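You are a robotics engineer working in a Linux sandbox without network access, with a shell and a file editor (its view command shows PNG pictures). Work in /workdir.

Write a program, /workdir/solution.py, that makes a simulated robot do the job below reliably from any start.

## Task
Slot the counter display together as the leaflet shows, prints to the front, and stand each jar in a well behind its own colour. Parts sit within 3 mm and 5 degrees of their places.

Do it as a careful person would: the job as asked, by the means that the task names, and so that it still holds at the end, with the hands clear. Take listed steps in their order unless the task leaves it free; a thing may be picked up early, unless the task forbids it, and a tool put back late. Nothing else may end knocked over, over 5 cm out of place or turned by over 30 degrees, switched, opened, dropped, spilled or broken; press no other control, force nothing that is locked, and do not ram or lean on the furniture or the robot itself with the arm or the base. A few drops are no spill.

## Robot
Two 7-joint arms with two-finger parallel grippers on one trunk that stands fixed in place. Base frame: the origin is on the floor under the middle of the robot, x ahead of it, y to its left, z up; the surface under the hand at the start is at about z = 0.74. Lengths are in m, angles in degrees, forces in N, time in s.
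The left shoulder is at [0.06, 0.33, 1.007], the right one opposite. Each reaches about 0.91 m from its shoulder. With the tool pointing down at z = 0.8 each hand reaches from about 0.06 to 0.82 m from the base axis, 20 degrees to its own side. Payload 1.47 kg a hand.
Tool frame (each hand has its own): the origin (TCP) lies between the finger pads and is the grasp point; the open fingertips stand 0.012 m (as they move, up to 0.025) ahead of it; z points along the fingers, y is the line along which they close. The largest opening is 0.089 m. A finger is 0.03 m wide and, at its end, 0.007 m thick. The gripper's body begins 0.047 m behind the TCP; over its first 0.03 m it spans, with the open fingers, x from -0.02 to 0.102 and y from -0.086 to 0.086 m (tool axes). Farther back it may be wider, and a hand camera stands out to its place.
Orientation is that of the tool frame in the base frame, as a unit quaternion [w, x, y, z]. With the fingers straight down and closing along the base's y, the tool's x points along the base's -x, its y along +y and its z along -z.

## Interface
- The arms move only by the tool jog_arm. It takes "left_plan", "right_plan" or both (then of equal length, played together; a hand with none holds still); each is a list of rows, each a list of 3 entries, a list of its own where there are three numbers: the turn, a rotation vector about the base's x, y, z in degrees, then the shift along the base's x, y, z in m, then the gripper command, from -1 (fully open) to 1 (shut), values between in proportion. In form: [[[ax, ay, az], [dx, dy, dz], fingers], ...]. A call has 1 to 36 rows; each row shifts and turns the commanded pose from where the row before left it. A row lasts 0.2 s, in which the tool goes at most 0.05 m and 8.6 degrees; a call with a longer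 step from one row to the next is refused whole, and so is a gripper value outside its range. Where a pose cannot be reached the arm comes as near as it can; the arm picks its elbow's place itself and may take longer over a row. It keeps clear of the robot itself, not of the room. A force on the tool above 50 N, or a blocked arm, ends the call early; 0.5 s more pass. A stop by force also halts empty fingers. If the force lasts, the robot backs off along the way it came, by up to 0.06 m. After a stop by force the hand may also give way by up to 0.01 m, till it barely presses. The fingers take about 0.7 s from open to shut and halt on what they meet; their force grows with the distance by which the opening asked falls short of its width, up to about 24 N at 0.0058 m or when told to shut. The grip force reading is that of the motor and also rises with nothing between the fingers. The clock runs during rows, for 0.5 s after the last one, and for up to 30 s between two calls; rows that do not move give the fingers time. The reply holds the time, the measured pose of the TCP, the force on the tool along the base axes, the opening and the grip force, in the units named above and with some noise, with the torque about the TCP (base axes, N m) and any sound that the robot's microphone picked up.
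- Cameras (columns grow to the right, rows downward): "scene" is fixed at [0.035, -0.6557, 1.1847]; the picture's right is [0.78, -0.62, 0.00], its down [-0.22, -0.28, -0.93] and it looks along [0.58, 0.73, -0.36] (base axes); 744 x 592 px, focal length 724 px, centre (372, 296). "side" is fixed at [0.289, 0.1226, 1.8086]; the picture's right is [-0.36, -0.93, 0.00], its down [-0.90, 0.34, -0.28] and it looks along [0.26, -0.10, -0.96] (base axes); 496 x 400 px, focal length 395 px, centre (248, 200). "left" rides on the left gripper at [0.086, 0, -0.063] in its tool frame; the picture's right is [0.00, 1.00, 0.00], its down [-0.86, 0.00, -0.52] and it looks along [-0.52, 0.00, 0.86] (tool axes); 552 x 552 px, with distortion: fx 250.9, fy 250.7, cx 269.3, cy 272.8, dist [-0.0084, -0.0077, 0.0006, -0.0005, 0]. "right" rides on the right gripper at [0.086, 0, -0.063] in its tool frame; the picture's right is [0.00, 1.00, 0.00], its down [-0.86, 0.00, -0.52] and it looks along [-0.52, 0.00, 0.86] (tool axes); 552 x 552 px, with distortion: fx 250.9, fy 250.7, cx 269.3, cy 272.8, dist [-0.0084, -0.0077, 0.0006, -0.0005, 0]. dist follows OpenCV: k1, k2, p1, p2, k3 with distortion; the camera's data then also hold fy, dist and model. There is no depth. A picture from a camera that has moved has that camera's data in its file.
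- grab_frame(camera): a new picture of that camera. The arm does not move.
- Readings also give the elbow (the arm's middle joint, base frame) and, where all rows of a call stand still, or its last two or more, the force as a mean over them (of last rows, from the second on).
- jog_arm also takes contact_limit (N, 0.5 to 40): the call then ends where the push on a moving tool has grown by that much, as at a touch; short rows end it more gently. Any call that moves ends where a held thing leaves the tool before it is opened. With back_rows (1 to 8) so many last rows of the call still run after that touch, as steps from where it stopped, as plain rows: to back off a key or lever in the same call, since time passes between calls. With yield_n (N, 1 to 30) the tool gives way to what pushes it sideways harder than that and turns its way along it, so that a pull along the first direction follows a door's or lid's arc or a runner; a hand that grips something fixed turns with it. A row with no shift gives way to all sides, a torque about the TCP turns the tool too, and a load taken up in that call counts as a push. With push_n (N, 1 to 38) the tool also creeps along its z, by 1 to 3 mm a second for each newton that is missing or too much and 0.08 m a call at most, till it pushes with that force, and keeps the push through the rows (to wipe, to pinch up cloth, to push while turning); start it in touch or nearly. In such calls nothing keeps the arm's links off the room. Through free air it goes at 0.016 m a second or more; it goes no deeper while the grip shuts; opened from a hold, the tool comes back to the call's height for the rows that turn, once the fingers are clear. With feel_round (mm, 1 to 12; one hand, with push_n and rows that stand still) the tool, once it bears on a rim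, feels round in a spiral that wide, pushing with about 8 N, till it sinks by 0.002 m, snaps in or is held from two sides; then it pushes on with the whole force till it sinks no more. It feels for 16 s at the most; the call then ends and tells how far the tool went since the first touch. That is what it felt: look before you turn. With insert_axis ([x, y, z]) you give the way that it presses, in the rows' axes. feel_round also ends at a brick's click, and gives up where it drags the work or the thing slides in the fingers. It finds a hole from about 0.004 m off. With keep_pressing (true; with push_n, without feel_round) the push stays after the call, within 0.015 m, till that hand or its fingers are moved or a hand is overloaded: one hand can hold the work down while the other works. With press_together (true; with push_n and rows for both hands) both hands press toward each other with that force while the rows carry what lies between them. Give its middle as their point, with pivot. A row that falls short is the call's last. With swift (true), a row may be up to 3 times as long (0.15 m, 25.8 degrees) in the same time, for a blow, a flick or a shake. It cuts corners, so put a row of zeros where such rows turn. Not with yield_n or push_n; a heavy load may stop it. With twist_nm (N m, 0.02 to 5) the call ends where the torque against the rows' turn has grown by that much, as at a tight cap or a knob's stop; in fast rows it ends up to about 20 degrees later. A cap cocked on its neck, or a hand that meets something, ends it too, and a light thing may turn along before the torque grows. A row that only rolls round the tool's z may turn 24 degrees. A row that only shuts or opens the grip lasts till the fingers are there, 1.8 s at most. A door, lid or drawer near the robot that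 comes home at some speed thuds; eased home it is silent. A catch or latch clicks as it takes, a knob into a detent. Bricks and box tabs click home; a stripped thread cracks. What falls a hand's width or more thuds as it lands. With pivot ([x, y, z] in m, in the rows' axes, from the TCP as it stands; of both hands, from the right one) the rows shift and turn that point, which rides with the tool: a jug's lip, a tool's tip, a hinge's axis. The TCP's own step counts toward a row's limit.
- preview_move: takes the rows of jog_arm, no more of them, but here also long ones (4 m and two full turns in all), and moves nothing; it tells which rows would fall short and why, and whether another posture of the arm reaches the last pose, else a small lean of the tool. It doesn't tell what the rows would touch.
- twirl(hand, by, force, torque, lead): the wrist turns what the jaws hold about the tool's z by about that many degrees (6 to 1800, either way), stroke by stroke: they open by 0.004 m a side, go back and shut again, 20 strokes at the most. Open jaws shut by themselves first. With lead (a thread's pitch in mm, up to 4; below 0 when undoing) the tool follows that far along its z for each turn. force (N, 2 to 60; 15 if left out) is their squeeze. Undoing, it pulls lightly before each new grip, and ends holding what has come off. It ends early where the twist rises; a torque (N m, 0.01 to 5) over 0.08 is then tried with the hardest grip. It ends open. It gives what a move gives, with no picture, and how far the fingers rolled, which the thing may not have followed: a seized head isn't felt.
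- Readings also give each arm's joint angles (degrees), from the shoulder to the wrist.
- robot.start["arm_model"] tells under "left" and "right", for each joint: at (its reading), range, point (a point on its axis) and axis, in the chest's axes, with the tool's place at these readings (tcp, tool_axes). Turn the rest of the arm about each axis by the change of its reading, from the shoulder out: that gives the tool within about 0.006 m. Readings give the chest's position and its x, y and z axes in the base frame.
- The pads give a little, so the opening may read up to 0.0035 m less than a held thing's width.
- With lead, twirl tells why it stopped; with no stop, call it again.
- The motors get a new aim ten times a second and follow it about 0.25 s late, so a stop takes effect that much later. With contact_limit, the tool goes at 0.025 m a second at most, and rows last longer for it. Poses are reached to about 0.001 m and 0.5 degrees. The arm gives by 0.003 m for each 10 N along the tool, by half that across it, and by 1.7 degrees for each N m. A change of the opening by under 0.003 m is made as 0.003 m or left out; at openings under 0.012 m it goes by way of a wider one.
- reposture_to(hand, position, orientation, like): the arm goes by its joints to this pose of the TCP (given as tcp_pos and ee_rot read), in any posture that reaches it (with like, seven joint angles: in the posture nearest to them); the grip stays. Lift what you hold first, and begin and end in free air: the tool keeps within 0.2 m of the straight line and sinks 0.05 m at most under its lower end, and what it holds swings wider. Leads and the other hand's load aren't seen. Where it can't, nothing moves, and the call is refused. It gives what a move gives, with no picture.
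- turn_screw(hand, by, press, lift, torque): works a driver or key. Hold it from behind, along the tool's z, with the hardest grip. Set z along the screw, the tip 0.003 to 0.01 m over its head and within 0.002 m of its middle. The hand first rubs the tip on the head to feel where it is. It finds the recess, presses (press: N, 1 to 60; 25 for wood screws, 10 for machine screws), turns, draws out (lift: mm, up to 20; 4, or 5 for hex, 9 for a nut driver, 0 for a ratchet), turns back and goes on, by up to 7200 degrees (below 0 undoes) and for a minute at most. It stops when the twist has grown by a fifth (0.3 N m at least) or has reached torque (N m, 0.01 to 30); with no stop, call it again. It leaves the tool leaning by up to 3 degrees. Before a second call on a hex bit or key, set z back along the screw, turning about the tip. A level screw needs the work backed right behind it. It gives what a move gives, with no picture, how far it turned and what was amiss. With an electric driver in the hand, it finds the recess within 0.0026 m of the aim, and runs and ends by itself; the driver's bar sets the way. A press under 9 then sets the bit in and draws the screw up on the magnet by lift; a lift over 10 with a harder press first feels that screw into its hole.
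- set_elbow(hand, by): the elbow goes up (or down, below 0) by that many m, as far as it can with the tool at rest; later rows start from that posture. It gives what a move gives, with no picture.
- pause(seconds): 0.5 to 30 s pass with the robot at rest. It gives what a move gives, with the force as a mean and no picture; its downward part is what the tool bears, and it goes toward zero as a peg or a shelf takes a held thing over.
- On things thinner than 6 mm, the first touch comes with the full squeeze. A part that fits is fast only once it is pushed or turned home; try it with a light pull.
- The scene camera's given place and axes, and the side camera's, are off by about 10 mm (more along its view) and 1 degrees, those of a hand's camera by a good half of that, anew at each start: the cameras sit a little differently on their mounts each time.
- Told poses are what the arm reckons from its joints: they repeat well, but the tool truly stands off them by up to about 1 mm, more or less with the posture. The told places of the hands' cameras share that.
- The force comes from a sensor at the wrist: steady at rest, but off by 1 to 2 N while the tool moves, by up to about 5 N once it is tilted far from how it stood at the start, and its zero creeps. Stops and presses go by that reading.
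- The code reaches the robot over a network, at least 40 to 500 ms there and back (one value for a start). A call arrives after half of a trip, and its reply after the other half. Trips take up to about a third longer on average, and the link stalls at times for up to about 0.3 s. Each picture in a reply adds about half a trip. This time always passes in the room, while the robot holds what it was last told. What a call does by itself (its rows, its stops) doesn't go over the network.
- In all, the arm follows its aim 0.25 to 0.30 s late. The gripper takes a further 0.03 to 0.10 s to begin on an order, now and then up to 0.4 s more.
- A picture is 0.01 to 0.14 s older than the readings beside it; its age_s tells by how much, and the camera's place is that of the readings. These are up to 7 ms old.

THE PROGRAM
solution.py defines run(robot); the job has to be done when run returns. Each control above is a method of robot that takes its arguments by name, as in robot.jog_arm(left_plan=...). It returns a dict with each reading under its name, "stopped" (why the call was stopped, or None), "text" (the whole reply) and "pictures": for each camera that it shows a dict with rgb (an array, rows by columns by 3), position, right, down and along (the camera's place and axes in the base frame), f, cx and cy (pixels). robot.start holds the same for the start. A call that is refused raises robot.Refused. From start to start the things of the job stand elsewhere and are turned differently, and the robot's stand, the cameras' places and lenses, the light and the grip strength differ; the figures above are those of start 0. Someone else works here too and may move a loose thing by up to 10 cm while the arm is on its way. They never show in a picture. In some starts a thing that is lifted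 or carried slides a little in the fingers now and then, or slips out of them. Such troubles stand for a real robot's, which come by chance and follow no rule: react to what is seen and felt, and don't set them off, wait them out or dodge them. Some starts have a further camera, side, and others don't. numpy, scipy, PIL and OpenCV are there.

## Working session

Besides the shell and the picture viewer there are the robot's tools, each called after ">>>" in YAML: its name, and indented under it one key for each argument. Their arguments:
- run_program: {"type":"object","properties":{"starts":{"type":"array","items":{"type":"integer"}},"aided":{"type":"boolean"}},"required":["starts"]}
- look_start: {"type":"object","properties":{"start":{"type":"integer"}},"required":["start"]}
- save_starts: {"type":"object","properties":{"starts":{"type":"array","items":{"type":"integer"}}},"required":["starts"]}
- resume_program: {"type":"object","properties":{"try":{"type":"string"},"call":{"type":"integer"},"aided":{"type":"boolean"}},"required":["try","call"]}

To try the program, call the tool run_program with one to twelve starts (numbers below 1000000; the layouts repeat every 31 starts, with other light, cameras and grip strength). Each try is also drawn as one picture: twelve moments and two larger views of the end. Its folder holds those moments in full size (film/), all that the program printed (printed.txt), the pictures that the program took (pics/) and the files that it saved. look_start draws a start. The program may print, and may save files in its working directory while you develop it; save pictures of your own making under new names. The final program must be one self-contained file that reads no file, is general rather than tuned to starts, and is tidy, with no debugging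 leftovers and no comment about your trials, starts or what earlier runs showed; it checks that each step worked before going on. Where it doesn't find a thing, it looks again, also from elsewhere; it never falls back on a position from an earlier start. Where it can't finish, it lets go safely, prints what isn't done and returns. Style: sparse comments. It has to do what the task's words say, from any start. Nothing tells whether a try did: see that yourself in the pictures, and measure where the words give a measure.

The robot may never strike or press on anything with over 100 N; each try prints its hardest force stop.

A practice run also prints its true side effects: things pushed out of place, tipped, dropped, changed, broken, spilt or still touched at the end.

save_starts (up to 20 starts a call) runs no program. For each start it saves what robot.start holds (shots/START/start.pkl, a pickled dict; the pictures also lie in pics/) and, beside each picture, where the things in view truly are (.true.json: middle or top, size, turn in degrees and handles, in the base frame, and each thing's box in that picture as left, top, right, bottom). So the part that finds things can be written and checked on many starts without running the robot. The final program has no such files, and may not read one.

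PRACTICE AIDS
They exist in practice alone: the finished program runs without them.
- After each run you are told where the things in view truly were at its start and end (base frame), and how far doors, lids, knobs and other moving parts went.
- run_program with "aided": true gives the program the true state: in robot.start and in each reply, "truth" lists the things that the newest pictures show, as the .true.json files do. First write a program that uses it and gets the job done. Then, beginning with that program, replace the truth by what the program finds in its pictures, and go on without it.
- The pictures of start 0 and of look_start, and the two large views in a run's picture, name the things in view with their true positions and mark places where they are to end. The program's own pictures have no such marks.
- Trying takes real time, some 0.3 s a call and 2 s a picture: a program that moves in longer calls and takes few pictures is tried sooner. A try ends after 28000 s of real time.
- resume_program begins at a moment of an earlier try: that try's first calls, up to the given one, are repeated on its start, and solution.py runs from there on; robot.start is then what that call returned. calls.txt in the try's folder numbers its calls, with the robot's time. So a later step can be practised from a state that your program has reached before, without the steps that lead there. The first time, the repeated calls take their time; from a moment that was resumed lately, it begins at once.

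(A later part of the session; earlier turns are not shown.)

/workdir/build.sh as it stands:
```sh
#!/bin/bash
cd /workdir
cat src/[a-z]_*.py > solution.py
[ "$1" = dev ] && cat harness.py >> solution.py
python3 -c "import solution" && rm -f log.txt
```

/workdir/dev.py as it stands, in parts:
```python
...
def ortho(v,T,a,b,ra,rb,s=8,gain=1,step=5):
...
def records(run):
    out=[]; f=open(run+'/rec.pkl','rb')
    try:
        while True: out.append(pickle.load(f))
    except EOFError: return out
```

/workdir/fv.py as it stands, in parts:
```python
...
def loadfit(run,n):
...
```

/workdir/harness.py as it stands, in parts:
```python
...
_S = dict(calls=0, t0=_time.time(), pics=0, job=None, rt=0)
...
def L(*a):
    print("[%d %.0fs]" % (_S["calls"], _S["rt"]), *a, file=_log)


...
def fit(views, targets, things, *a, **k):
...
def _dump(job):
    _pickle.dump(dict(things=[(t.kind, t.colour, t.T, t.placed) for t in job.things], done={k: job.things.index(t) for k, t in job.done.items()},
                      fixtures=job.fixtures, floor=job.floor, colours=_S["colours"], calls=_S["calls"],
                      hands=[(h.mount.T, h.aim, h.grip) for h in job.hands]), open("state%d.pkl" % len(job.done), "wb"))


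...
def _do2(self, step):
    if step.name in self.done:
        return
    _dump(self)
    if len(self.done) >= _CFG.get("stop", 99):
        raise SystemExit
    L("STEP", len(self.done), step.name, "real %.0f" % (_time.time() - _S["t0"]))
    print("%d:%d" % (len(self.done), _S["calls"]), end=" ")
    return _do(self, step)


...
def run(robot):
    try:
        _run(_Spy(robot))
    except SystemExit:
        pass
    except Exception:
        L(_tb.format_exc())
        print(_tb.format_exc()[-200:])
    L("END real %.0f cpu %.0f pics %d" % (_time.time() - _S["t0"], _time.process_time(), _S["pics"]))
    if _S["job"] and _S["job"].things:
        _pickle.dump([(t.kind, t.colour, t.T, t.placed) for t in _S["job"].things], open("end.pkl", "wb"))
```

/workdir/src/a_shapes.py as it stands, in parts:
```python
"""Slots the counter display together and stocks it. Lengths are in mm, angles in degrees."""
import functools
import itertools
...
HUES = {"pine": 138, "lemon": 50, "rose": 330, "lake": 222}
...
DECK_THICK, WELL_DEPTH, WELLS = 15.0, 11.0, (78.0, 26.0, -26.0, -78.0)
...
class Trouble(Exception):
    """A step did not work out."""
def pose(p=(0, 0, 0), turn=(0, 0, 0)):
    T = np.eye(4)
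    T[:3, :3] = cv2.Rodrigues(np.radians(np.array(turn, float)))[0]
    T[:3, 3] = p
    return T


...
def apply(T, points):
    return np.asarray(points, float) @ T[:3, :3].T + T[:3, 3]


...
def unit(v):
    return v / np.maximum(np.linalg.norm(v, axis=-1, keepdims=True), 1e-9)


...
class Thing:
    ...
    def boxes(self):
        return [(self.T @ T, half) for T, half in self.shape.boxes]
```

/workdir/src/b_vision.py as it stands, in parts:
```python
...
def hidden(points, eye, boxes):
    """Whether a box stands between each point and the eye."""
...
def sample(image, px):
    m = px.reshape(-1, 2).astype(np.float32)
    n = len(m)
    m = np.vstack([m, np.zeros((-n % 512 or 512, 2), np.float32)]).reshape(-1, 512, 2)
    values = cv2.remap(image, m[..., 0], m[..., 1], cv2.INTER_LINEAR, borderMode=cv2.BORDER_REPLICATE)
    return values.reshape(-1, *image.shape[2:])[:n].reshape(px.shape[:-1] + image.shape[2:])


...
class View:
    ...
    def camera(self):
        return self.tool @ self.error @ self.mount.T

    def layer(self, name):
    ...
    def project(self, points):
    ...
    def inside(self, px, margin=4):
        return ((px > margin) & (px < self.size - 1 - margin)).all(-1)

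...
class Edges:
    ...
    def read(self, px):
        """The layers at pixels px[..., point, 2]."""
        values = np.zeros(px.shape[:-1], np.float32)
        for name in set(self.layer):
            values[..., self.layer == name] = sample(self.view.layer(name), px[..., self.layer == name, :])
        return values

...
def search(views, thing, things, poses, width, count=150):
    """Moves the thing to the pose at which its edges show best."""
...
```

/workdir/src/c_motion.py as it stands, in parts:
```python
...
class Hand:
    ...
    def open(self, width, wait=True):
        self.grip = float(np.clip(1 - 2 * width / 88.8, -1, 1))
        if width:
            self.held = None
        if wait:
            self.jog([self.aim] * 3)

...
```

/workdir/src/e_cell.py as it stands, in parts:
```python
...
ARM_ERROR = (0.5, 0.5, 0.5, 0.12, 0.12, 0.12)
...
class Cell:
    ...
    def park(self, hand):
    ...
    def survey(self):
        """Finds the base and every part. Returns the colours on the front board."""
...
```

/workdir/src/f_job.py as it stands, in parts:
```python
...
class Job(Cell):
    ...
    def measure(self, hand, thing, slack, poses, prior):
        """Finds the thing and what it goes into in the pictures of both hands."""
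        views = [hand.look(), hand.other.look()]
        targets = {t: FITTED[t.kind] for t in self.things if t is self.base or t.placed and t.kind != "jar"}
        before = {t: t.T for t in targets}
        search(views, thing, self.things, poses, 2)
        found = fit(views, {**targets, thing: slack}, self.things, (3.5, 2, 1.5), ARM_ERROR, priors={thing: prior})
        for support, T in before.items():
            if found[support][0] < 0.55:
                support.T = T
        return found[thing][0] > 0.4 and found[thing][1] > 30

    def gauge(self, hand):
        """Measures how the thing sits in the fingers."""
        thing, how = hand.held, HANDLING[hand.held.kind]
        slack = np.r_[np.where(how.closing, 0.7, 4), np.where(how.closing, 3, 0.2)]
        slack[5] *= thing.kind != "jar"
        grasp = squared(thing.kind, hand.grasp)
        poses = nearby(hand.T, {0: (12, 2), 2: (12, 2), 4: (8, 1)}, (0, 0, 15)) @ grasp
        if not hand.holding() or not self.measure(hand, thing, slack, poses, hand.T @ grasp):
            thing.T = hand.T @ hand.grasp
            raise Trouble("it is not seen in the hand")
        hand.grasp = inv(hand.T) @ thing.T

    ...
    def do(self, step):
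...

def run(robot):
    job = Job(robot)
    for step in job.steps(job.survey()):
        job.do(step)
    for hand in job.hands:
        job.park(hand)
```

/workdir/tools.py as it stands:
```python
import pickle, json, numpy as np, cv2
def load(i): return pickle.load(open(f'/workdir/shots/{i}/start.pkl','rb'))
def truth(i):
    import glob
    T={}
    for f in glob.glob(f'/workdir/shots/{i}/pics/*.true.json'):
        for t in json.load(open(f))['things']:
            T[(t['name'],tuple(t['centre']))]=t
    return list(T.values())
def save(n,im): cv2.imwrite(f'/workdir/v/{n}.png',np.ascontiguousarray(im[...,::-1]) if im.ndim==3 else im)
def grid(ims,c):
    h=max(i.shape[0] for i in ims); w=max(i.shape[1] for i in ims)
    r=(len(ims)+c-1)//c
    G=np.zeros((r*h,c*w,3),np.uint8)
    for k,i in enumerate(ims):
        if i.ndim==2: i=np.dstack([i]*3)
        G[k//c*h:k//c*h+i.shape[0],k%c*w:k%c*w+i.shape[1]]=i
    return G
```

```bash
cd /workdir && cat > lg.sh <<'EOF'
#!/bin/bash
# lg.sh run [from-regex] [n] [width]
f=$(ls -d /workdir/runs/$1*/ | head -1)log.txt
awk -v pat="${2:-.}" '$0 ~ pat {p=1} p' $f | grep -v "travel .* True" | grep -v "gauge grasp" | sed 's/  */ /g; s/\[ /[/g; s/ \]/]/g; s/-0\. /0 /g; s/0\. /0 /g; s/ cpu 0\.[0-9]$//; s/ [0-9]*s\]/]/; s/ sw [-0-9]* / /; s/ err .*//; s/ err$//' | sed -E ':a; s/(\] |; )[a-z]+ [0-9.]+\/[0-9]+ ; /\1/; ta' | cut -c1-${4:-220} | head -${3:-80}
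EOF
./lg.sh 014 "STEP 8" 200 190 | grep -v "jog\|rep [lr]" | grep -v " fit \[[0-9]*\] [a-z]* [0-9.]*/[0-9]* *$"; ./lg.sh 014 "STEP 15" 22 300
```

```text
[328] STEP 8 pine jar in the upper deck real 1
[328] plan right c3.4 tip [4.1 0 34.9] z [0.5 0 -0.9] take w58 [0 0 -45.] put h0.0 [0 0 0.] thing [689.5 -228.1 748.1 0.1 0.4 0.]
[338] fit [338] pine 0.80/87 [0.3 -0.4 -0.3 -0.1 0 0.]
[340] fit [340] pine 0.82/77 [1.2 -0.8 -0.4 0 0 -0.]
[346] post eye [-247.3 66. 171.]
[348] fit [347, 348] front 0.25/273 [-0.4 0.2 -0.2 0.1 -2. -0.1]; pine 0.86/116 [2.9 -0.3 0.3 0.1 -2.3 0.]
[351] fit [350, 351] header 0.52/96 [-0.1 -0.7 0 -0.1 0.8 -0.]; front 0.25/273 [-0.4 0.2 -0.2 0.1 -2. -0.2]; pine 0.80/123 [0.3 0 3.1 0 -7. 0.]
[354] fit [353, 354] header 0.73/67 [0 -0.9 0.2 -0.1 0.8 0.1]; front 0.25/282 [-0.4 0.2 -0.2 0.1 -2. -0.2]; pine 0.66/116 [-0.5 -0.4 2.3 0 -5.1 0.]
[354] misfit 0.8 1.1 -0.4 [-0.8 -1.1 -0.4 0 0.1 -0.1] at [654.9 142.3 848. 0 0 -0.5]
[356] misfit 0.8 1.1 -0.4 [-0.8 -1.1 -0.4 0 0.1 -0.1] at [654.9 142.3 848. 0 0 -0.5]
[358] fit [357, 358] front 0.26/273 [-0.4 0.2 -0.2 0.1 -2. -0.2]; pine 0.88/165 [-0.6 0.8 1.4 -0.2 -1. 0.]
[358] misfit 2.2 0.2 0.2 [-1.2 -0.2 -0.1 -0.2 -1. -0.1] at [654.3 143. 848.4 -0.2 -1.1 -0.5]
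[358] STEP 9 lemon jar in the upper deck real 49
[358] plan right c5.8 tip [2.1 0 44.9] z [0.3 0 -1.] take w58 [0 0 -45.] put h6.1 [0 0 8.] thing [609.8 -299.1 749.2 0.2 0.1 0.]
[364] fit [364] lemon 0.85/94 [0 0.1 1. -0.1 -0.1 -0.]
[366] fit [366] lemon 0.68/85 [0.9 -1.3 -1. -0.1 -0.1 -0.]
[374] post eye [-202.9 0.5 141.5]
[376] fit [375, 376] front 0.18/301 [0.3 0.3 0 0.1 -0.5 -0.2]; lemon 0.89/127 [1.7 -0.1 -1.4 0.1 1.3 -0.]
[379] fit [378, 379] front 0.18/299 [0.2 0.2 0 0.1 -0.5 -0.1]; lemon 0.92/124 [2.6 -0.1 -0.2 0 -2. 0.]
[382] fit [381, 382] front 0.19/297 [0.2 0.2 0 0.1 -0.5 -0.2]; lemon 0.88/130 [3. -0.1 0 0 -2.9 0.]
[382] misfit 0.4 0.6 4.8 [-0.3 0.6 4.7 0.1 0.2 -0.1] at [654.6 91.7 853.3 0.1 0 7.6]
[384] misfit 0.4 0.6 4.8 [-0.4 0.5 4.7 0.1 0.2 7.9] at [654.6 91.7 853.3 0.1 0 7.6]
[386] fit [385, 386] front 0.18/302 [0.2 0.2 0 0.1 -0.5 -0.1]; lemon 0.90/184 [-0.2 0.1 1.2 -0.2 -0.7 0.]
[386] misfit 1.0 0.7 0.1 [-0.5 0.7 -0.1 -0.1 -0.6 8.] at [654.5 91.9 848.6 -0.1 -0.7 7.6]
[386] STEP 10 rose jar in the upper deck real 93
[386] plan left c4.5 tip [2.1 0 44.9] z [0.3 0 -1.] take w58 [0 0 0.] put h4.5 [0 0 16.] thing [469.8 -139.1 749.9 -0.2 0 0.]
[395] fit [395] rose 0.03/95 [-1.9 -0.1 0.1 0 0 -0.]
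[404] fit [401, 404] rose 0.74/194 [0.6 0.3 0 0 0 0.]
[404] fit [401, 404] rose 0.74/194 [9.4 3.3 0.1 0 0 0.]
[404] fit [401, 404] rose 0.75/194 [-0.4 -10.4 -0.1 0 0 0.]
[404] seek [542.4 -94.5 749.4 0 0 0.]
[404] plan left c4.7 tip [4.1 0 44.9] z [0.5 0 -0.9] take w58 [0 0 0.] put h3.0 [0 0 16.] thing [609.5 -219. 749.7 -0.1 0.2 0.]
[410] fit [410] rose 0.80/66 [-1.3 -0.9 0.5 0 -0.1 -0.]
[412] fit [412] rose 0.64/44 [1.2 0.1 -0.8 0 0 0.]
[418] post eye [-256.9 0 169.8]
[420] fit [419, 420] front 0.22/261 [-0.6 0.2 -0.2 0.1 -2.2 -0.1]; rose 0.94/124 [-0.1 0 2.8 0 -6.1 -0.]
[423] fit [422, 423] front 0.23/262 [-0.6 0.2 -0.2 0.1 -2.3 -0.1]; rose 0.90/125 [-0.5 0.1 3.4 0 -6.1 0.]
[426] fit [425, 426] front 0.22/264 [-0.6 0.2 -0.2 0.1 -2.2 -0.2]; rose 0.88/129 [-1.6 0.3 3.5 0 -6.1 -0.]
[426] misfit 0.8 0.4 1.4 [-0.5 0.5 1.4 0.1 -0.2 -0.1] at [654.3 39.3 850 0.2 -0.4 15.6]
[428] misfit 0.8 0.4 1.4 [-0.6 0.3 1.4 0.1 -0.2 15.9] at [654.3 39.3 850 0.2 -0.4 15.6]
[430] fit [429, 430] front 0.22/264 [-0.6 0.1 -0.2 0.1 -2.2 -0.1]; rose 0.87/145 [-1.1 0.3 1.2 -0.2 -0.5 -0.]
[430] misfit 2.3 0.3 -0.3 [-1.6 0.2 -0.5 0 -0.7 16.] at [653.1 39.4 848.2 0 -0.9 15.6]
[430] STEP 11 lake jar in the upper deck real 157
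[430] plan left c4.5 tip [2.1 0 44.9] z [0.3 0 -1.] take w58 [0 0 0.] put h3.0 [0 0 16.] thing [470 -259. 749. 0.3 -0.1 0.]
[436] fit [436] lake 0.82/95 [-0.6 0.3 1. 0 -0.1 -0.]
[438] fit [438] lake 0.76/84 [0.7 -0.2 -1. 0 -0.1 -0.]
[445] post eye [-202.5 0 142.7]
[447] fit [446, 447] lake 0.84/132 [1.6 0.1 3.5 -0.1 -7.4 -0.]
[450] fit [449, 450] front 0.22/288 [0.3 0.6 0 0.1 -0.3 -0.2]; lake 0.85/132 [-1.1 0.1 5.7 -0.1 -7.9 -0.]
[453] fit [452, 453] header 0.67/106 [0.1 0.6 0 0 0.5 -0.2]; front 0.23/279 [0.3 0.8 0.1 0.1 -0.4 -0.2]; lake 0.82/137 [0.3 0.1 4.6 -0.1 -8.4 -0.]
[453] misfit 2.3 0.6 3.4 [-1.1 0.1 3. 0.1 -1.3 0.] at [653.2 -13.3 851.9 0.2 -1.4 15.6]
[455] misfit 2.3 0.6 3.4 [-1. -0.2 3. 0.2 -1.3 16.] at [653.2 -13.3 851.9 0.2 -1.4 15.6]
[457] fit [456, 457] front 0.21/288 [0.3 0.5 0.1 0.1 -0.4 -0.2]; lake 0.92/189 [0.5 0.1 -0.8 0 0.3 -0.]
[457] misfit 1.5 0.2 0.5 [-0.5 0.1 0.1 0.2 -1.1 16.1] at [653.7 -13. 849.1 0.2 -1.1 15.6]
[457] STEP 12 pine jar in the lower deck real 196
[457] plan right c3.1 tip [2.1 0 34.9] z [0.3 0 -1.] take w58 [0 0 -75.] put h0.0 [0 0 8.] thing [553.7 -234.1 749. 0.4 0.2 0.]
[466] fit [466] pine 0.85/95 [-0.5 -0.3 0.4 -0.1 0 -0.]
[468] fit [468] pine 0.61/83 [0.6 -0.8 -0.8 -0.1 0 -0.]
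[475] post eye [-174.8 -101.9 141.2]
[477] fit [476, 477] front 0.14/641 [0 0.1 0.1 0.1 -1.5 -0.2]; pine 0.85/126 [-0.8 -0.3 1.9 0 -2.4 0.]
[480] fit [479, 480] front 0.12/614 [0.4 0 0.2 0.1 1.2 -0.1]; pine 0.86/125 [-0.2 0 3.3 0.1 -3.4 0.]
[483] fit [482, 483] riser 1.00/169 [0.1 0.2 0.1 0 -0.5 0.]; front 0.12/601 [0.5 0 0.1 0.2 1.6 -0.2]; pine 0.76/92 [0.7 -0.3 2.5 0 -4.7 0.]
[483] misfit 0.7 0.4 -1.3 [-0.7 -0.3 -1.7 -0.2 1.3 0.3] at [581.4 142.7 802. -0.3 1.1 8.1]
[485] misfit 0.7 0.4 -1.3 [-0.6 -0.4 -1.7 -0.3 1.3 8.3] at [581.4 142.7 802. -0.3 1.1 8.1]
[487] fit [486, 487] front 0.13/636 [0 -0.1 0.2 0 -1.5 -0.1]; pine 0.67/177 [0.4 0.1 1.7 0.9 -2. 0.]
[487] misfit 0.8 1.1 0.3 [-0.3 -0.3 0 0.8 -0.6 8.2] at [581.8 142.8 803.6 0.8 -0.8 8.1]
[487] STEP 13 lemon jar in the lower deck real 247
[487] plan right c4.7 tip [0 0 44.9] z [0 0 -1.] take w58 [0 0 -30.] put h4.5 [0 0 0.] thing [539.6 -299.2 749.3 0.1 0.3 0.]
[493] fit [493] lemon 0.90/96 [0.1 0.2 1.2 0 0 -0.]
[495] fit [495] lemon 0.89/95 [0.6 -0.8 0.1 -0.1 -0.1 0.]
[501] post eye [-197.2 -53.1 140.2]
[503] fit [502, 503] front 0.21/688 [0.8 -0.3 -0.6 0.1 1.4 -0.2]; lemon 0.84/141 [1.1 -0.2 0.7 0.1 -2.8 0.]
[506] fit [505, 506] front 0.20/685 [0.7 0 -0.2 0.1 0.3 -0.2]; lemon 0.82/142 [3.9 -0.3 0.6 0.1 -6.1 0.]
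[509] fit [508, 509] lemon 0.75/148 [2.9 -0.4 -0.4 0.1 -3. 0.]
[509] misfit 0.2 0.1 3.6 [-0.1 0 3.5 0.1 0 -0.2] at [581.8 91.1 807.3 0.1 -0.3 -0.5]
[511] misfit 0.2 0.1 3.6 [-0.1 0 3.5 0.1 0 -0.2] at [581.8 91.1 807.3 0.1 -0.3 -0.5]
[513] fit [512, 513] front 0.21/686 [0.7 0 -0.5 0.1 1. -0.2]; lemon 0.81/168 [0 0.2 0.9 0.3 0.3 0.]
[513] misfit 0.2 0.2 -0.6 [0 0.2 -0.7 0.3 0.2 -0.3] at [581.7 91.3 803.1 0.3 -0.1 -0.5]
[513] STEP 14 rose jar in the lower deck real 284
[513] plan left c5.0 tip [0 0 44.9] z [0 0 -1.] take w58 [0 0 60.] put h4.5 [0 0 8.] thing [542.4 -94.5 749.4 0 0 0.]
[522] fit [522] rose 0.94/97 [0.2 -0.5 1.9 0.1 0 -0.]
[524] fit [524] rose 0.94/95 [0.6 0.9 -0.2 0.1 -0.1 -0.]
[544] STEP 15 lake jar in the lower deck real 331
[544] plan right c4.6 tip [0 0 44.9] z [0 0 -1.] take w58 [0 0 -30.] put h4.5 [0 0 0.] thing [679.6 -299.3 748.4 0.5 0.3 0.]
[546] jog l n16 [370.2 411. 1090.9] F [-0.9 -1.1 0.] w12.9 J7 -144 
[548] jog r n23 [370.7 -410.4 1089.2] F [0.6 0 0.5] w12.9 J7 147 
[549] rep r n0 [370.2 -410.5 1089.3] F [0.7 0 0.8] w12.9 J7 -146 
[551] jog r n14 [679.5 -300.7 852.2] F [0.4 0.1 0.5] w12.9 J7 -145 
[552] jog r n2 [679.7 -299.5 851.4] F [0.4 -0.1 0.9] w58.4 J7 -145 
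[553] fit [553] lake 0.94/97 [0.1 0.6 1. -0.1 0 -0.]
[554] jog r n11 c6 [678.8 -298.6 818.9] F [0.4 -0.3 0.7] w58.4 J7 -145 
[555] fit [555] lake 0.83/95 [-0.3 0 0.2 -0.1 -0.1 0.]
[556] jog r n2 [678.7 -298.8 819.5] F [0.2 0.3 1.2] w35.6 J7 -145 
[557] jog r n5 [679. -298.8 839.5] F [0 -0.1 0.] w35.6 J7 -145 
[559] jog r n13 [585.1 -70.9 907.5] F [0.2 -0.1 0.4] w0.0 J7 -142 stopped in row 9 (right hand): the held thing left the tool; the commanded pose is now the measured one
[559] RECOVER Trouble('the right hand was stopped on its way')
[560] jog r n6 c8 [585.3 -71.2 938.5] F [0.5 -0.4 0.5] w0.0 J7 -142 
[562] jog r n15 [370 -410.3 1089.2] F [0.7 0.2 1.] w12.9 J7 -140 
[563] rep r n0 [370.1 -410 1090.2] F [0.4 0.1 0.8] w12.9 J7 141 
[565] jog r n15 [509.8 -6.7 1070.5] F [0 -0.2 -0.2] w12.9 J7 149 
[568] jog r n4 [473.9 -93.3 1064.1] F [-0.3 0 0.] w12.9 J7 134 
[569] fit [566, 569] lake 0.13/194 [-2.2 0.4 0 0 0 0.]
[569] fit [566, 569] lake 0.21/197 [2.9 -1.1 0.2 0 0 -0.]
[571] jog r n12 [369.7 -409.4 1090.3] F [0.6 0.5 0.7] w12.9 J7 133 
```

```bash
cd /workdir && for r in 011 012 014; do grep -E "STEP|plan |gauge" runs/${r}_start0/log.txt | sed 's/  */ /g; s/\[ /[/g; s/ cpu.*//; s/ take.*//; s/^\[[0-9]* [0-9]*s\] //; s/ real.*//' | awk '/STEP/{printf "\n%s %s %s: ",$2,$3,$4; n=0} /plan/{$1="";$2="";$3=""; printf "%s |",$0} /gauge/{n++; if(n<=3){printf " %s %s %s;",$3,$4,$5}}'; done; echo; python3 - <<'EOF'
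from dev import *
R=records('/workdir/runs/014_start0')
for n,k,r in R:
    if r.get('stopped') and 'left the tool' in r['stopped']:
        print([np.round(np.array(x[1])*1e3).tolist() for x in k['right_plan']]); print([l for l in r['text'].split('\n') if not l.startswith(('left_','right_','chest'))])
EOF
```

```text
0 left side:    tip [25. 0. 72.] z [0.3 0. -1. ] | [18.6 -0.2 96.6; [19.2 -0.3 96.5; [18.9 -0.2 96.1;
1 right side:    tip [15. 0. 59.] z [0. 0. -1.] | [16.3 0.3 84.8; [16.2 0.1 85.1; [16.5 0.2 84.7;
2 lower deck:    tip [0. 0. 1.3] z [0. 0. -1.] | [0.3 0.9 25.5; [0.4 0.5 25.8; [0.4 0.9 25.6;
3 upper deck:    tip [0. 0. 1.3] z [0. 0. -1.] | [0.3 -2. 27.4; [0.6 -1.7 27.5; [0.8 -1.9 27.5;
4 back board:    tip [0. 0. 123.5] z [-0. -0.5 -0.9] | [0.3 12.6 143.8; [0.3 12.2 145.1; [0. 12.4 143.7;
5 riser :    tip [0. 0. 79.] z [0. 0. -1.] |
5 riser :    tip [0. 0. 79.] z [0. 0. -1.] | [0. -0.8 104.3; [0.4 -0.7 103.7; [0.7 -0.5 103.3;
6 front board:    tip [0. 0. 37.] z [0. 0. -1.] | [0.4 -0.8 62.1; [0.9 -0.7 62.6; [0.5 -0.6 61.9;
7 header :    tip [0. 0. 60.2] z [-0. -0.5 -0.9] | [0.2 12.3 80.3; [0.2 12.4 80.4; [0.2 12.4 80.8;
8 pine jar:    tip [4.1 0. 34.9] z [0.5 0. -0.9] |   tip [2.1 0. 34.9] z [0.3 0. -1. ] |   ; line 1294, in;
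8 pine jar:    tip [4.1 0. 34.9] z [0.5 0. -0.9] | [-9.2 0.4 56.2; [-8.3 0. 55.7; [-7.8 0.4 55.9;
9 lemon jar:    tip [2.1 0. 44.9] z [0.3 0. -1. ] | [-5.1 0.2 70.6; [-3.1 0.1 69.4; [-3.4 0.2 69.5;
10 rose jar:    tip [2.1 0. 44.9] z [0.3 0. -1. ] |   tip [4.1 0. 44.9] z [0.5 0. -0.9] | [-9.9 -0. 68.5; [-10.2 -0.1 68.4; [-9.4 -0.3 68.1;
11 lake jar:    tip [2.1 0. 44.9] z [0.3 0. -1. ] | [-4.6 -0.2 69.9; [-4.5 -0.2 69.9; [-1.8 -0.2 68.;
12 pine jar:    tip [2.1 0. 34.9] z [0.3 0. -1. ] | [-4.3 0.3 60.3; [-4.7 0.1 60.3; [-5.1 0.4 61.;
13 lemon jar:    tip [0. 0. 44.9] z [0. 0. -1.] | [-0.3 0.3 70.8; [-0.3 0.4 70.4; [-0.2 0.5 70.9;
14 rose jar:    tip [0. 0. 44.9] z [0. 0. -1.] | [-0.7 -0.4 71.9; [0.4 -0.1 71.3; [0.7 -0. 70.5;
15 lake jar:    tip [0. 0. 44.9] z [0. 0. -1.] |
[[-11.0, 26.0, 8.0], [-11.0, 26.0, 8.0], [-11.0, 26.0, 8.0], [-11.0, 26.0, 8.0], [-11.0, 26.0, 8.0], [-11.0, 26.0, 8.0], [-11.0, 26.0, 8.0], [-11.0, 26.0, 8.0], [-11.0, 26.0, 8.0], [-11.0, 26.0, 8.0], [-11.0, 26.0, 8.0], [0.0, -0.0, 0.0], [20.0, 0.0, 0.0]]
['time_s: 1177.3', "right joints allow a turn about the tool's z of: [350.0, -40.0]", 'stopped in row 9 (right hand): the held thing left the tool; the commanded pose is now the measured one']
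```

```bash
cd /workdir && python3 - <<'EOF'
from tools import *
ims=[cv2.imread(f'runs/014_start0/v{n}.png')[::-1,::-1,::-1] for n in (566,569)]
save('f',grid(ims,2))
EOF
```

```text
(no output)
```

View /workdir/v/f.png

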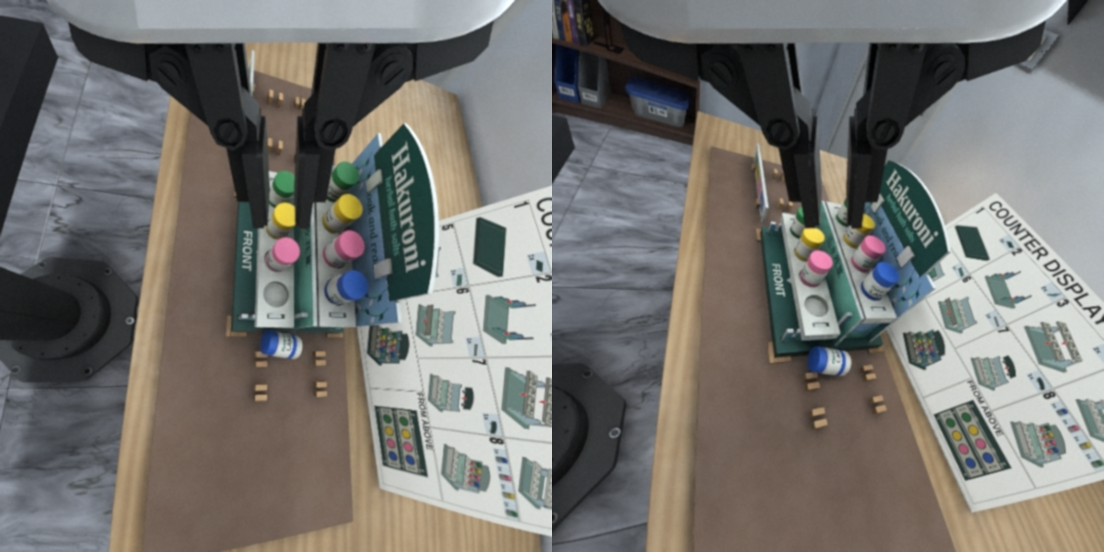

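```bash
cd /workdir && python3 - <<'EOF'
p='src/f_job.py'; s=open(p).read()
old=s[s.index('        before = {t: t.T for t in targets}'):s.index('    def gauge(self')]
new='''        before, best = {t: t.T for t in (*targets, thing)}, None
        for searching in (False, True):
            if searching:
                search(views, thing, self.things, poses, 2)
            found = fit(views, {**targets, thing: slack}, self.things, (3.5, 2, 1.5), ARM_ERROR, priors={thing: prior})
            if best is None or found[thing][0] > best[0][0] + 0.03:
                best = found[thing], {t: t.T for t in before if t is thing or found[t][0] > 0.55}
            for t, T in before.items():
                t.T = T
            if best[0][0] > 0.8:
                break
        (share, points), after = best
        if share < 0.4 or points < 30:
            return False
        for t, T in after.items():
            t.T = T
        return True

'''
s=s.replace(old,new)
s=s.replace("""            thing.T = hand.T @ hand.grasp
            raise Trouble("it is not seen""","""            raise Trouble("it is not seen""")
old=s[s.index('def run(robot)'):]
new='''def run(robot):
    job, steps = Job(robot), None
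    try:
        steps = job.steps(job.survey())
    except Trouble as trouble:
        print(f"Nothing is done: {trouble}.")
    for step in steps or ():
        try:
            job.do(step)
        except Trouble as trouble:
            print(f"Gave up on the {step.name}: {trouble}.")
            if step.kind != "jar":
                break
    for hand in job.hands:
        with contextlib.suppress(Trouble):
            job.park(hand)
    for step in steps or ():
        if step.name not in job.done:
            print(f"Not done: the {step.name}.")
'''
s=s.replace(old,new); open(p,'w').write(s)
p='src/a_shapes.py'; s=open(p).read()
s=s.replace("import functools","import contextlib\nimport functools"); open(p,'w').write(s)
p='harness.py'; s=open(p).read()
s=s.replace("""def run(robot):
""","""_print = print


def print(*a, **k):
    if a and str(a[0]).startswith("Not done"):
        return
    _print(*a, **k)


def run(robot):
""")
s=s.replace('''    print("%d:%d" % (len(self.done), _S["calls"]), end=" ")
''','')
s=s.replace('''    L("END real''','''    print("done", len(_S["job"].done), "real %.0f" % (_time.time() - _S["t0"]))
    L("END real''')
s=s.replace('open("state%d.pkl" % len(job.done), "wb")','open("state%d.pkl" % _S["calls"], "wb")')
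open(p,'w').write(s)
EOF
echo '{}' > cfg.json; ./build.sh dev
```

```text
(no output)
```

>>> run_program:
  starts: [1,2,3,4]

```text
start 1: the program ran to its end; ended at 164 s after 88 calls; force stops 0; side effects: none; picture: runs/015_start1/film.png
truly, at the start (base frame, m): stepped side board middle [0.623, -0.107, 0.816], turned -90.0 degrees; stepped side board middle [0.623, -0.155, 0.816], turned -90.0 degrees; jar deck middle [0.467, 0.35, 0.756], turned -90.0 degrees; jar deck middle [0.467, 0.065, 0.756], turned -90.0 degrees; low front board middle [0.535, 0.35, 0.771], turned -90.0 degrees; riser board middle [0.646, 0.35, 0.793], turned -90.0 degrees; tall back board middle [0.702, 0.35, 0.831], turned -90.0 degrees; header sign middle [0.59, 0.35, 0.794], turned -90.0 degrees; pine bath salts jar middle [0.68, -0.22, 0.777], turned -104.0 degrees; lemon bath salts jar middle [0.54, -0.3, 0.777], turned -77.0 degrees; rose bath salts jar middle [0.458, -0.166, 0.777], turned -102.0 degrees; lake bath salts jar middle [0.682, -0.315, 0.777], turned 73.0 degrees; pine bath salts jar middle [0.54, -0.22, 0.777], turned -96.0 degrees; lemon bath salts jar middle [0.61, -0.3, 0.777], turned -69.0 degrees; rose bath salts jar middle [0.61, -0.22, 0.777], turned -92.0 degrees; lake bath salts jar middle [0.47, -0.26, 0.777], turned -115.0 degrees
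truly, at the end (base frame, m): stepped side board middle [0.623, -0.107, 0.816], turned -90.0 degrees; stepped side board middle [0.623, -0.155, 0.816], turned -90.0 degrees; jar deck middle [0.467, 0.35, 0.756], turned -90.0 degrees; jar deck middle [0.467, 0.065, 0.756], turned -90.0 degrees; low front board middle [0.535, 0.35, 0.771], turned -90.0 degrees; riser board middle [0.646, 0.35, 0.793], turned -90.0 degrees; tall back board middle [0.702, 0.35, 0.831], turned -90.0 degrees; header sign middle [0.59, 0.35, 0.794], turned -90.0 degrees; pine bath salts jar middle [0.68, -0.22, 0.777], turned -104.0 degrees; lemon bath salts jar middle [0.54, -0.3, 0.777], turned -77.0 degrees; rose bath salts jar middle [0.458, -0.166, 0.777], turned -102.0 degrees; lake bath salts jar middle [0.682, -0.315, 0.777], turned 73.0 degrees; pine bath salts jar middle [0.54, -0.22, 0.777], turned -96.0 degrees; lemon bath salts jar middle [0.61, -0.3, 0.777], turned -69.0 degrees; rose bath salts jar middle [0.61, -0.22, 0.777], turned -92.0 degrees; lake bath salts jar middle [0.47, -0.26, 0.777], turned -115.0 degrees
Nothing is done: the colours on the front board can't be read.
done 0 real 179

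start 2: the program ran to its end; ended at 1119 s after 567 calls; force stops 0; side effects: none; picture: runs/015_start2/film.png
truly, at the start (base frame, m): stepped side board middle [0.623, -0.007, 0.816], turned -90.0 degrees; stepped side board middle [0.623, -0.055, 0.816], turned -90.0 degrees; jar deck middle [0.467, 0.45, 0.756], turned -90.0 degrees; jar deck middle [0.467, 0.165, 0.756], turned -90.0 degrees; low front board middle [0.535, 0.45, 0.771], turned -90.0 degrees; riser board middle [0.646, 0.45, 0.793], turned -90.0 degrees; tall back board middle [0.702, 0.45, 0.831], turned -90.0 degrees; header sign middle [0.59, 0.45, 0.794], turned -90.0 degrees; pine bath salts jar middle [0.68, -0.12, 0.777], turned -104.0 degrees; lemon bath salts jar middle [0.54, -0.2, 0.777], turned -77.0 degrees; rose bath salts jar middle [0.47, -0.04, 0.777], turned -100.0 degrees; lake bath salts jar middle [0.68, -0.2, 0.777], turned -73.0 degrees; pine bath salts jar middle [0.54, -0.12, 0.777], turned -96.0 degrees; lemon bath salts jar middle [0.61, -0.2, 0.777], turned -69.0 degrees; rose bath salts jar middle [0.61, -0.12, 0.777], turned -92.0 degrees; lake bath salts jar middle [0.47, -0.16, 0.777], turned -115.0 degrees
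truly, at the end (base frame, m): stepped side board middle [0.62, 0.275, 0.822], turned -90.0 degrees; stepped side board middle [0.62, 0.055, 0.822], turned -90.0 degrees; jar deck middle [0.582, 0.165, 0.806], turned -90.0 degrees; jar deck middle [0.656, 0.165, 0.851], turned -90.0 degrees; low front board middle [0.55, 0.165, 0.791], turned -90.0 degrees; riser board middle [0.622, 0.165, 0.813], turned -90.0 degrees; tall back board middle [0.688, 0.165, 0.851], turned -90.0 degrees; header sign middle [0.688, 0.165, 0.951], turned -90.0 degrees; pine bath salts jar middle [0.582, 0.243, 0.831], turned -55.0 degrees; lemon bath salts jar middle [0.656, 0.192, 0.876], turned -62.0 degrees; rose bath salts jar middle [0.582, 0.139, 0.831], turned -91.0 degrees; lake bath salts jar middle [0.582, 0.087, 0.831], turned -54.0 degrees; pine bath salts jar middle [0.656, 0.244, 0.876], turned -90.0 degrees; lemon bath salts jar middle [0.583, 0.191, 0.831], turned -10.0 degrees; rose bath salts jar middle [0.657, 0.14, 0.876], turned -85.0 degrees; lake bath salts jar middle [0.657, 0.087, 0.876], turned -100.0 degrees
RECOVER at 527 the right hand was stopped on its way; done 16 real 936

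start 3: the program ran to its end; ended at 604 s after 313 calls; force stops 0; side effects: none; picture: runs/015_start3/film.png
truly, at the start (base frame, m): stepped side board middle [0.673, -0.107, 0.816], turned -90.0 degrees; stepped side board middle [0.673, -0.155, 0.816], turned -90.0 degrees; jar deck middle [0.517, 0.35, 0.756], turned -90.0 degrees; jar deck middle [0.517, 0.065, 0.756], turned -90.0 degrees; low front board middle [0.585, 0.35, 0.771], turned -90.0 degrees; riser board middle [0.696, 0.35, 0.793], turned -90.0 degrees; tall back board middle [0.752, 0.35, 0.831], turned -90.0 degrees; header sign middle [0.64, 0.35, 0.794], turned -90.0 degrees; pine bath salts jar middle [0.73, -0.22, 0.777], turned -104.0 degrees; lemon bath salts jar middle [0.59, -0.3, 0.777], turned -77.0 degrees; rose bath salts jar middle [0.507, -0.132, 0.777], turned 91.0 degrees; lake bath salts jar middle [0.73, -0.3, 0.777], turned -73.0 degrees; pine bath salts jar middle [0.59, -0.22, 0.777], turned -96.0 degrees; lemon bath salts jar middle [0.647, -0.306, 0.777], turned -19.0 degrees; rose bath salts jar middle [0.66, -0.22, 0.777], turned -92.0 degrees; lake bath salts jar middle [0.49, -0.26, 0.777], turned -145.0 degrees
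truly, at the end (base frame, m): stepped side board middle [0.67, 0.175, 0.822], turned -90.0 degrees; stepped side board middle [0.671, -0.045, 0.822], turned -90.0 degrees; jar deck middle [0.705, 0.066, 0.851], turned -90.0 degrees; jar deck middle [0.631, 0.065, 0.806], turned -89.0 degrees; low front board middle [0.599, 0.065, 0.791], turned -90.0 degrees; riser board middle [0.672, 0.065, 0.813], turned -90.0 degrees; tall back board middle [0.738, 0.065, 0.852], turned -90.0 degrees; header sign middle [0.577, 0.353, 0.765], turned -90.0 degrees; pine bath salts jar middle [0.73, -0.22, 0.777], turned -104.0 degrees; lemon bath salts jar middle [0.59, -0.3, 0.777], turned -77.0 degrees; rose bath salts jar middle [0.507, -0.132, 0.777], turned 91.0 degrees; lake bath salts jar middle [0.73, -0.3, 0.777], turned -73.0 degrees; pine bath salts jar middle [0.59, -0.22, 0.777], turned -96.0 degrees; lemon bath salts jar middle [0.647, -0.306, 0.777], turned -19.0 degrees; rose bath salts jar middle [0.66, -0.22, 0.777], turned -92.0 degrees; lake bath salts jar middle [0.49, -0.26, 0.777], turned -145.0 degrees
RECOVER at 289 the left hand was stopped on its way; Gave up on the header: it is not to be seen.
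done 7 real 527

start 4: the program ran to its end; ended at 188 s after 88 calls; force stops 0; side effects: none; picture: runs/015_start4/film.png
truly, at the start (base frame, m): stepped side board middle [0.673, -0.207, 0.816], turned -90.0 degrees; stepped side board middle [0.673, -0.255, 0.816], turned -90.0 degrees; jar deck middle [0.517, 0.25, 0.756], turned -90.0 degrees; jar deck middle [0.517, -0.035, 0.756], turned -90.0 degrees; low front board middle [0.585, 0.25, 0.771], turned -90.0 degrees; riser board middle [0.696, 0.25, 0.793], turned -90.0 degrees; tall back board middle [0.752, 0.25, 0.831], turned -90.0 degrees; header sign middle [0.64, 0.25, 0.794], turned -90.0 degrees; pine bath salts jar middle [0.73, -0.32, 0.777], turned -104.0 degrees; lemon bath salts jar middle [0.59, -0.4, 0.777], turned -77.0 degrees; rose bath salts jar middle [0.52, -0.24, 0.777], turned -100.0 degrees; lake bath salts jar middle [0.73, -0.4, 0.777], turned -73.0 degrees; pine bath salts jar middle [0.59, -0.32, 0.777], turned -96.0 degrees; lemon bath salts jar middle [0.66, -0.4, 0.777], turned -69.0 degrees; rose bath salts jar middle [0.66, -0.32, 0.777], turned -92.0 degrees; lake bath salts jar middle [0.52, -0.36, 0.777], turned -115.0 degrees
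truly, at the end (base frame, m): stepped side board middle [0.673, -0.207, 0.816], turned -90.0 degrees; stepped side board middle [0.673, -0.255, 0.816], turned -90.0 degrees; jar deck middle [0.517, 0.25, 0.756], turned -90.0 degrees; jar deck middle [0.517, -0.035, 0.756], turned -90.0 degrees; low front board middle [0.585, 0.25, 0.771], turned -90.0 degrees; riser board middle [0.696, 0.25, 0.793], turned -90.0 degrees; tall back board middle [0.752, 0.25, 0.831], turned -90.0 degrees; header sign middle [0.64, 0.25, 0.794], turned -90.0 degrees; pine bath salts jar middle [0.73, -0.32, 0.777], turned -104.0 degrees; lemon bath salts jar middle [0.59, -0.4, 0.777], turned -77.0 degrees; rose bath salts jar middle [0.52, -0.24, 0.777], turned -100.0 degrees; lake bath salts jar middle [0.73, -0.4, 0.777], turned -73.0 degrees; pine bath salts jar middle [0.59, -0.32, 0.777], turned -96.0 degrees; lemon bath salts jar middle [0.66, -0.4, 0.777], turned -69.0 degrees; rose bath salts jar middle [0.66, -0.32, 0.777], turned -92.0 degrees; lake bath salts jar middle [0.52, -0.36, 0.777], turned -115.0 degrees
Nothing is done: the colours on the front board can't be read.
done 0 real 187
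```

```bash
cd /workdir
./lg.sh 015_start2 "STEP 14" 60 200 | grep -A14 -B3 "left the tool"; ./lg.sh 015_start3 "STEP 7" 16 220; cat > t7.py <<'EOF'
from fv import *
ims=[]
for run in ('015_start1','015_start4','015_start2'):
    views,things,targets=loadfit(run,88)
    front=[t for t in things if t.kind=='front'][0]
    strength = np.zeros((4,4)); blockers = [b for thing in things for b in thing.boxes()]
    for view, (i, y) in itertools.product(views, enumerate(WELLS)):
        P = apply(front.T, [(-3, y + dy, z) for dy in range(-18, 19, 4) for z in range(14, 32, 3)])
        px = view.project(P)
        px = px[view.inside(px) & ~hidden(P, view.camera[:3, 3], blockers + view.hands)]
        strength[i] += [sample(view.layer(colour), px).sum() for colour in HUES]
    print(run,front.T[:3,3],'\n',strength.round())
    vs=sorted([v for v in views if v.inside(v.project(front.T[:3,3]))],key=lambda v:unit(v.camera[:3,3]-front.T[:3,3])[0])
    ims+=[ortho(v,front.T@pose((-2.5,0,0)),-Y,Z,(-130,130),(-5,50),s=2,step=100) for v in vs[:2]]
save('f',grid(ims,2))
EOF
python3 t7.py
```

```text
[523] fit [523] lake 0.70/90 [-0.2 0.1 -0.1 -0.1 -0.1 0.]
[524] jog r n2 [680.2 -199.6 819.] F [0.5 1.2 -0.2] w35.7 J7 -132 
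[525] jog r n6 [679.8 -199.9 838.4] F [0.3 1.3 -0.6] w35.7 J7 -132 
[527] jog r n13 [610.5 -31.4 890.9] F [0.7 1.1 -0.2] w0.0 J7 -131 stopped in row 7 (right hand): the held thing left the tool; the commanded pose is now the measured one
[527] RECOVER Trouble('the right hand was stopped on its way')
[528] jog r n6 c8 [610.5 -31.3 921.] F [0.6 1.3 -0.2] w0.0 J7 -132 
[530] jog r n16 [370.1 -410.6 1090.6] F [0 0.7 -0.4] w12.9 J7 -131 
[531] rep r n0 [370.2 -409.7 1090.1] F [0.2 1.4 -0.4] w12.9 J7 141 
[533] jog r n16 [535.2 32.9 1052.6] F [1.5 0.5 -0.5] w12.9 J7 151 
[536] jog r n4 [499.9 -54.8 1046.2] F [-0.1 1. -0.8] w12.9 J7 143 
[537] fit [534, 537] lake 0.68/194 [1.2 0.7 -1.6 0 0.1 0.]
[537] fit [534, 537] lake 0.00/21 [0 0 0 0 0 -0.]
[537] seek [629. -77.6 747.6 0 0.1 0.]
[537] plan left c4.5 tip [2.1 0 44.9] z [0.3 0 -1.] take w58 [0 0 0.] put h3.0 [0 0 16.] thing [629. -77.6 747.6 0 0.1 0.]
[539] jog r n13 [369.7 -410.3 1090.7] F [0.4 0.7 -0.8] w12.9 J7 140 
[274] STEP 7 header real 475
[274] plan left c3.5 tip [0 0 60.2] z [0 -0.7 -0.7] take w22 [0 0 0.] put h0.0 [0 0 0.] thing [640.3 350.1 748.9 -0.3 -0.2 -0.1]
[276] jog r n23 [370.7 -411.3 1090.1] F [-0.3 0.2 -0.3] w12.8 J7 145 
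[278] jog l n16 [369.9 410.1 1089.8] F [-0.9 -0.4 -0.2] w12.8 J7 128 
[279] rep l n0 [370.3 410.3 1089.7] F [-1. 0.2 -0.2] w12.8 J7 -124 
[281] jog l n12 [640.5 367.4 890.8] F [-3.4 -1.2 -0.2] w12.8 J7 -126 
[282] jog l n2 [640.2 367.8 889.9] F [-3.8 -1.5 -1.] w22.0 J7 -126 
[283] fit [283] header 0.97/40 [0.8 0 0 0 0.1 0.2]
[284] jog l n18 c6 [639.9 367.9 825.1] F [-3.6 -1.5 -0.7] w22.0 J7 -130 
[285] fit [285] header 0.97/32 [-0.2 0 0 0 0.1 -0.1]
[286] jog l n2 [639.9 367.9 825.3] F [-3.9 -1.6 -0.7] w5.2 J7 -130 
[287] jog l n5 [639.6 367.8 845.] F [-3.5 -1.5 -1.4] w5.2 J7 -129 
[289] jog l n16 [627.6 348. 929.3] F [-3.5 -1.4 -0.7] w0.0 J7 -123 stopped in row 5 (left hand): the held thing left the tool; the commanded pose is now the measured one
[289] RECOVER Trouble('the left hand was stopped on its way')
[290] jog l n6 c8 [627. 347.9 959.3] F [-3.5 -1.4 -0.8] w0.0 J7 -120 
[292] jog l n24 [553.5 267.1 1084.4] F [1.1 0.2 -1.2] w0.0 J7 96 
015_start1 [535.41 349.67 749.12] 
 [[ 1981.  2422.     0.   197.]
 [    0. 25549.     0.     0.]
 [    0.   790. 17043.     0.]
 [   12.   955.   209. 14526.]]
015_start4 [584.19 250.26 748.65] 
 [[ 2623.  3964.     0.    61.]
 [    0. 30014.     0.     0.]
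 [    0.  1935. 16478.     0.]
 [    3.  2470.   112. 13246.]]Traceback (most recent call last):
  File "/workdir/t7.py", line 4, in <module>
    views,things,targets=loadfit(run,88)
                         ~~~~~~~^^^^^^^^
  File "/workdir/fv.py", line 4, in loadfit
    d=glob.glob('/workdir/runs/%s*'%run)[0]; r=pickle.load(open(f'{d}/fit{n}.pkl','rb')); views=[]
                                                           ~~~~^^^^^^^^^^^^^^^^^^^^^^^^
FileNotFoundError: [Errno 2] No such file or directory: '/workdir/runs/015_start2/fit88.pkl'
```

View /workdir/v/f.png

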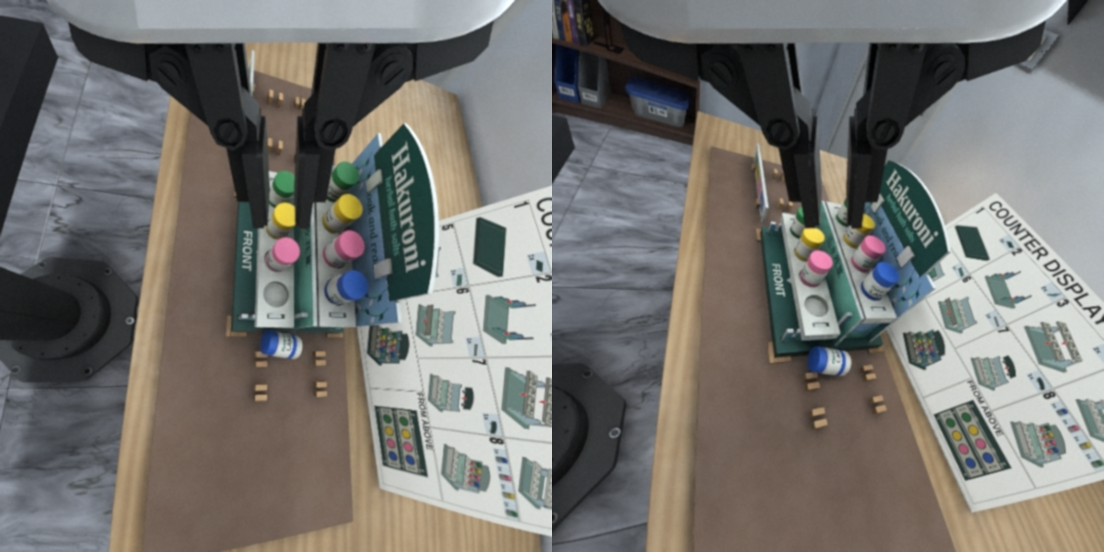

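```bash
cd /workdir && ls runs/015_start3/v*.png | sort -V | tail -5 && python3 - <<'EOF'
from tools import *
import glob,re
fs=sorted(glob.glob('runs/015_start3/v*.png'),key=lambda f:int(re.findall(r'v(\d+)',f)[0]))[-5:]
ims=[cv2.imread(f)[::-1,::-1,::-1][130:552] for f in fs[1:]]
save('f',grid(ims,2))
EOF
```

```text
runs/015_start3/v293.png
runs/015_start3/v296.png
runs/015_start3/v302.png
runs/015_start3/v308.png
runs/015_start3/v311.png
```

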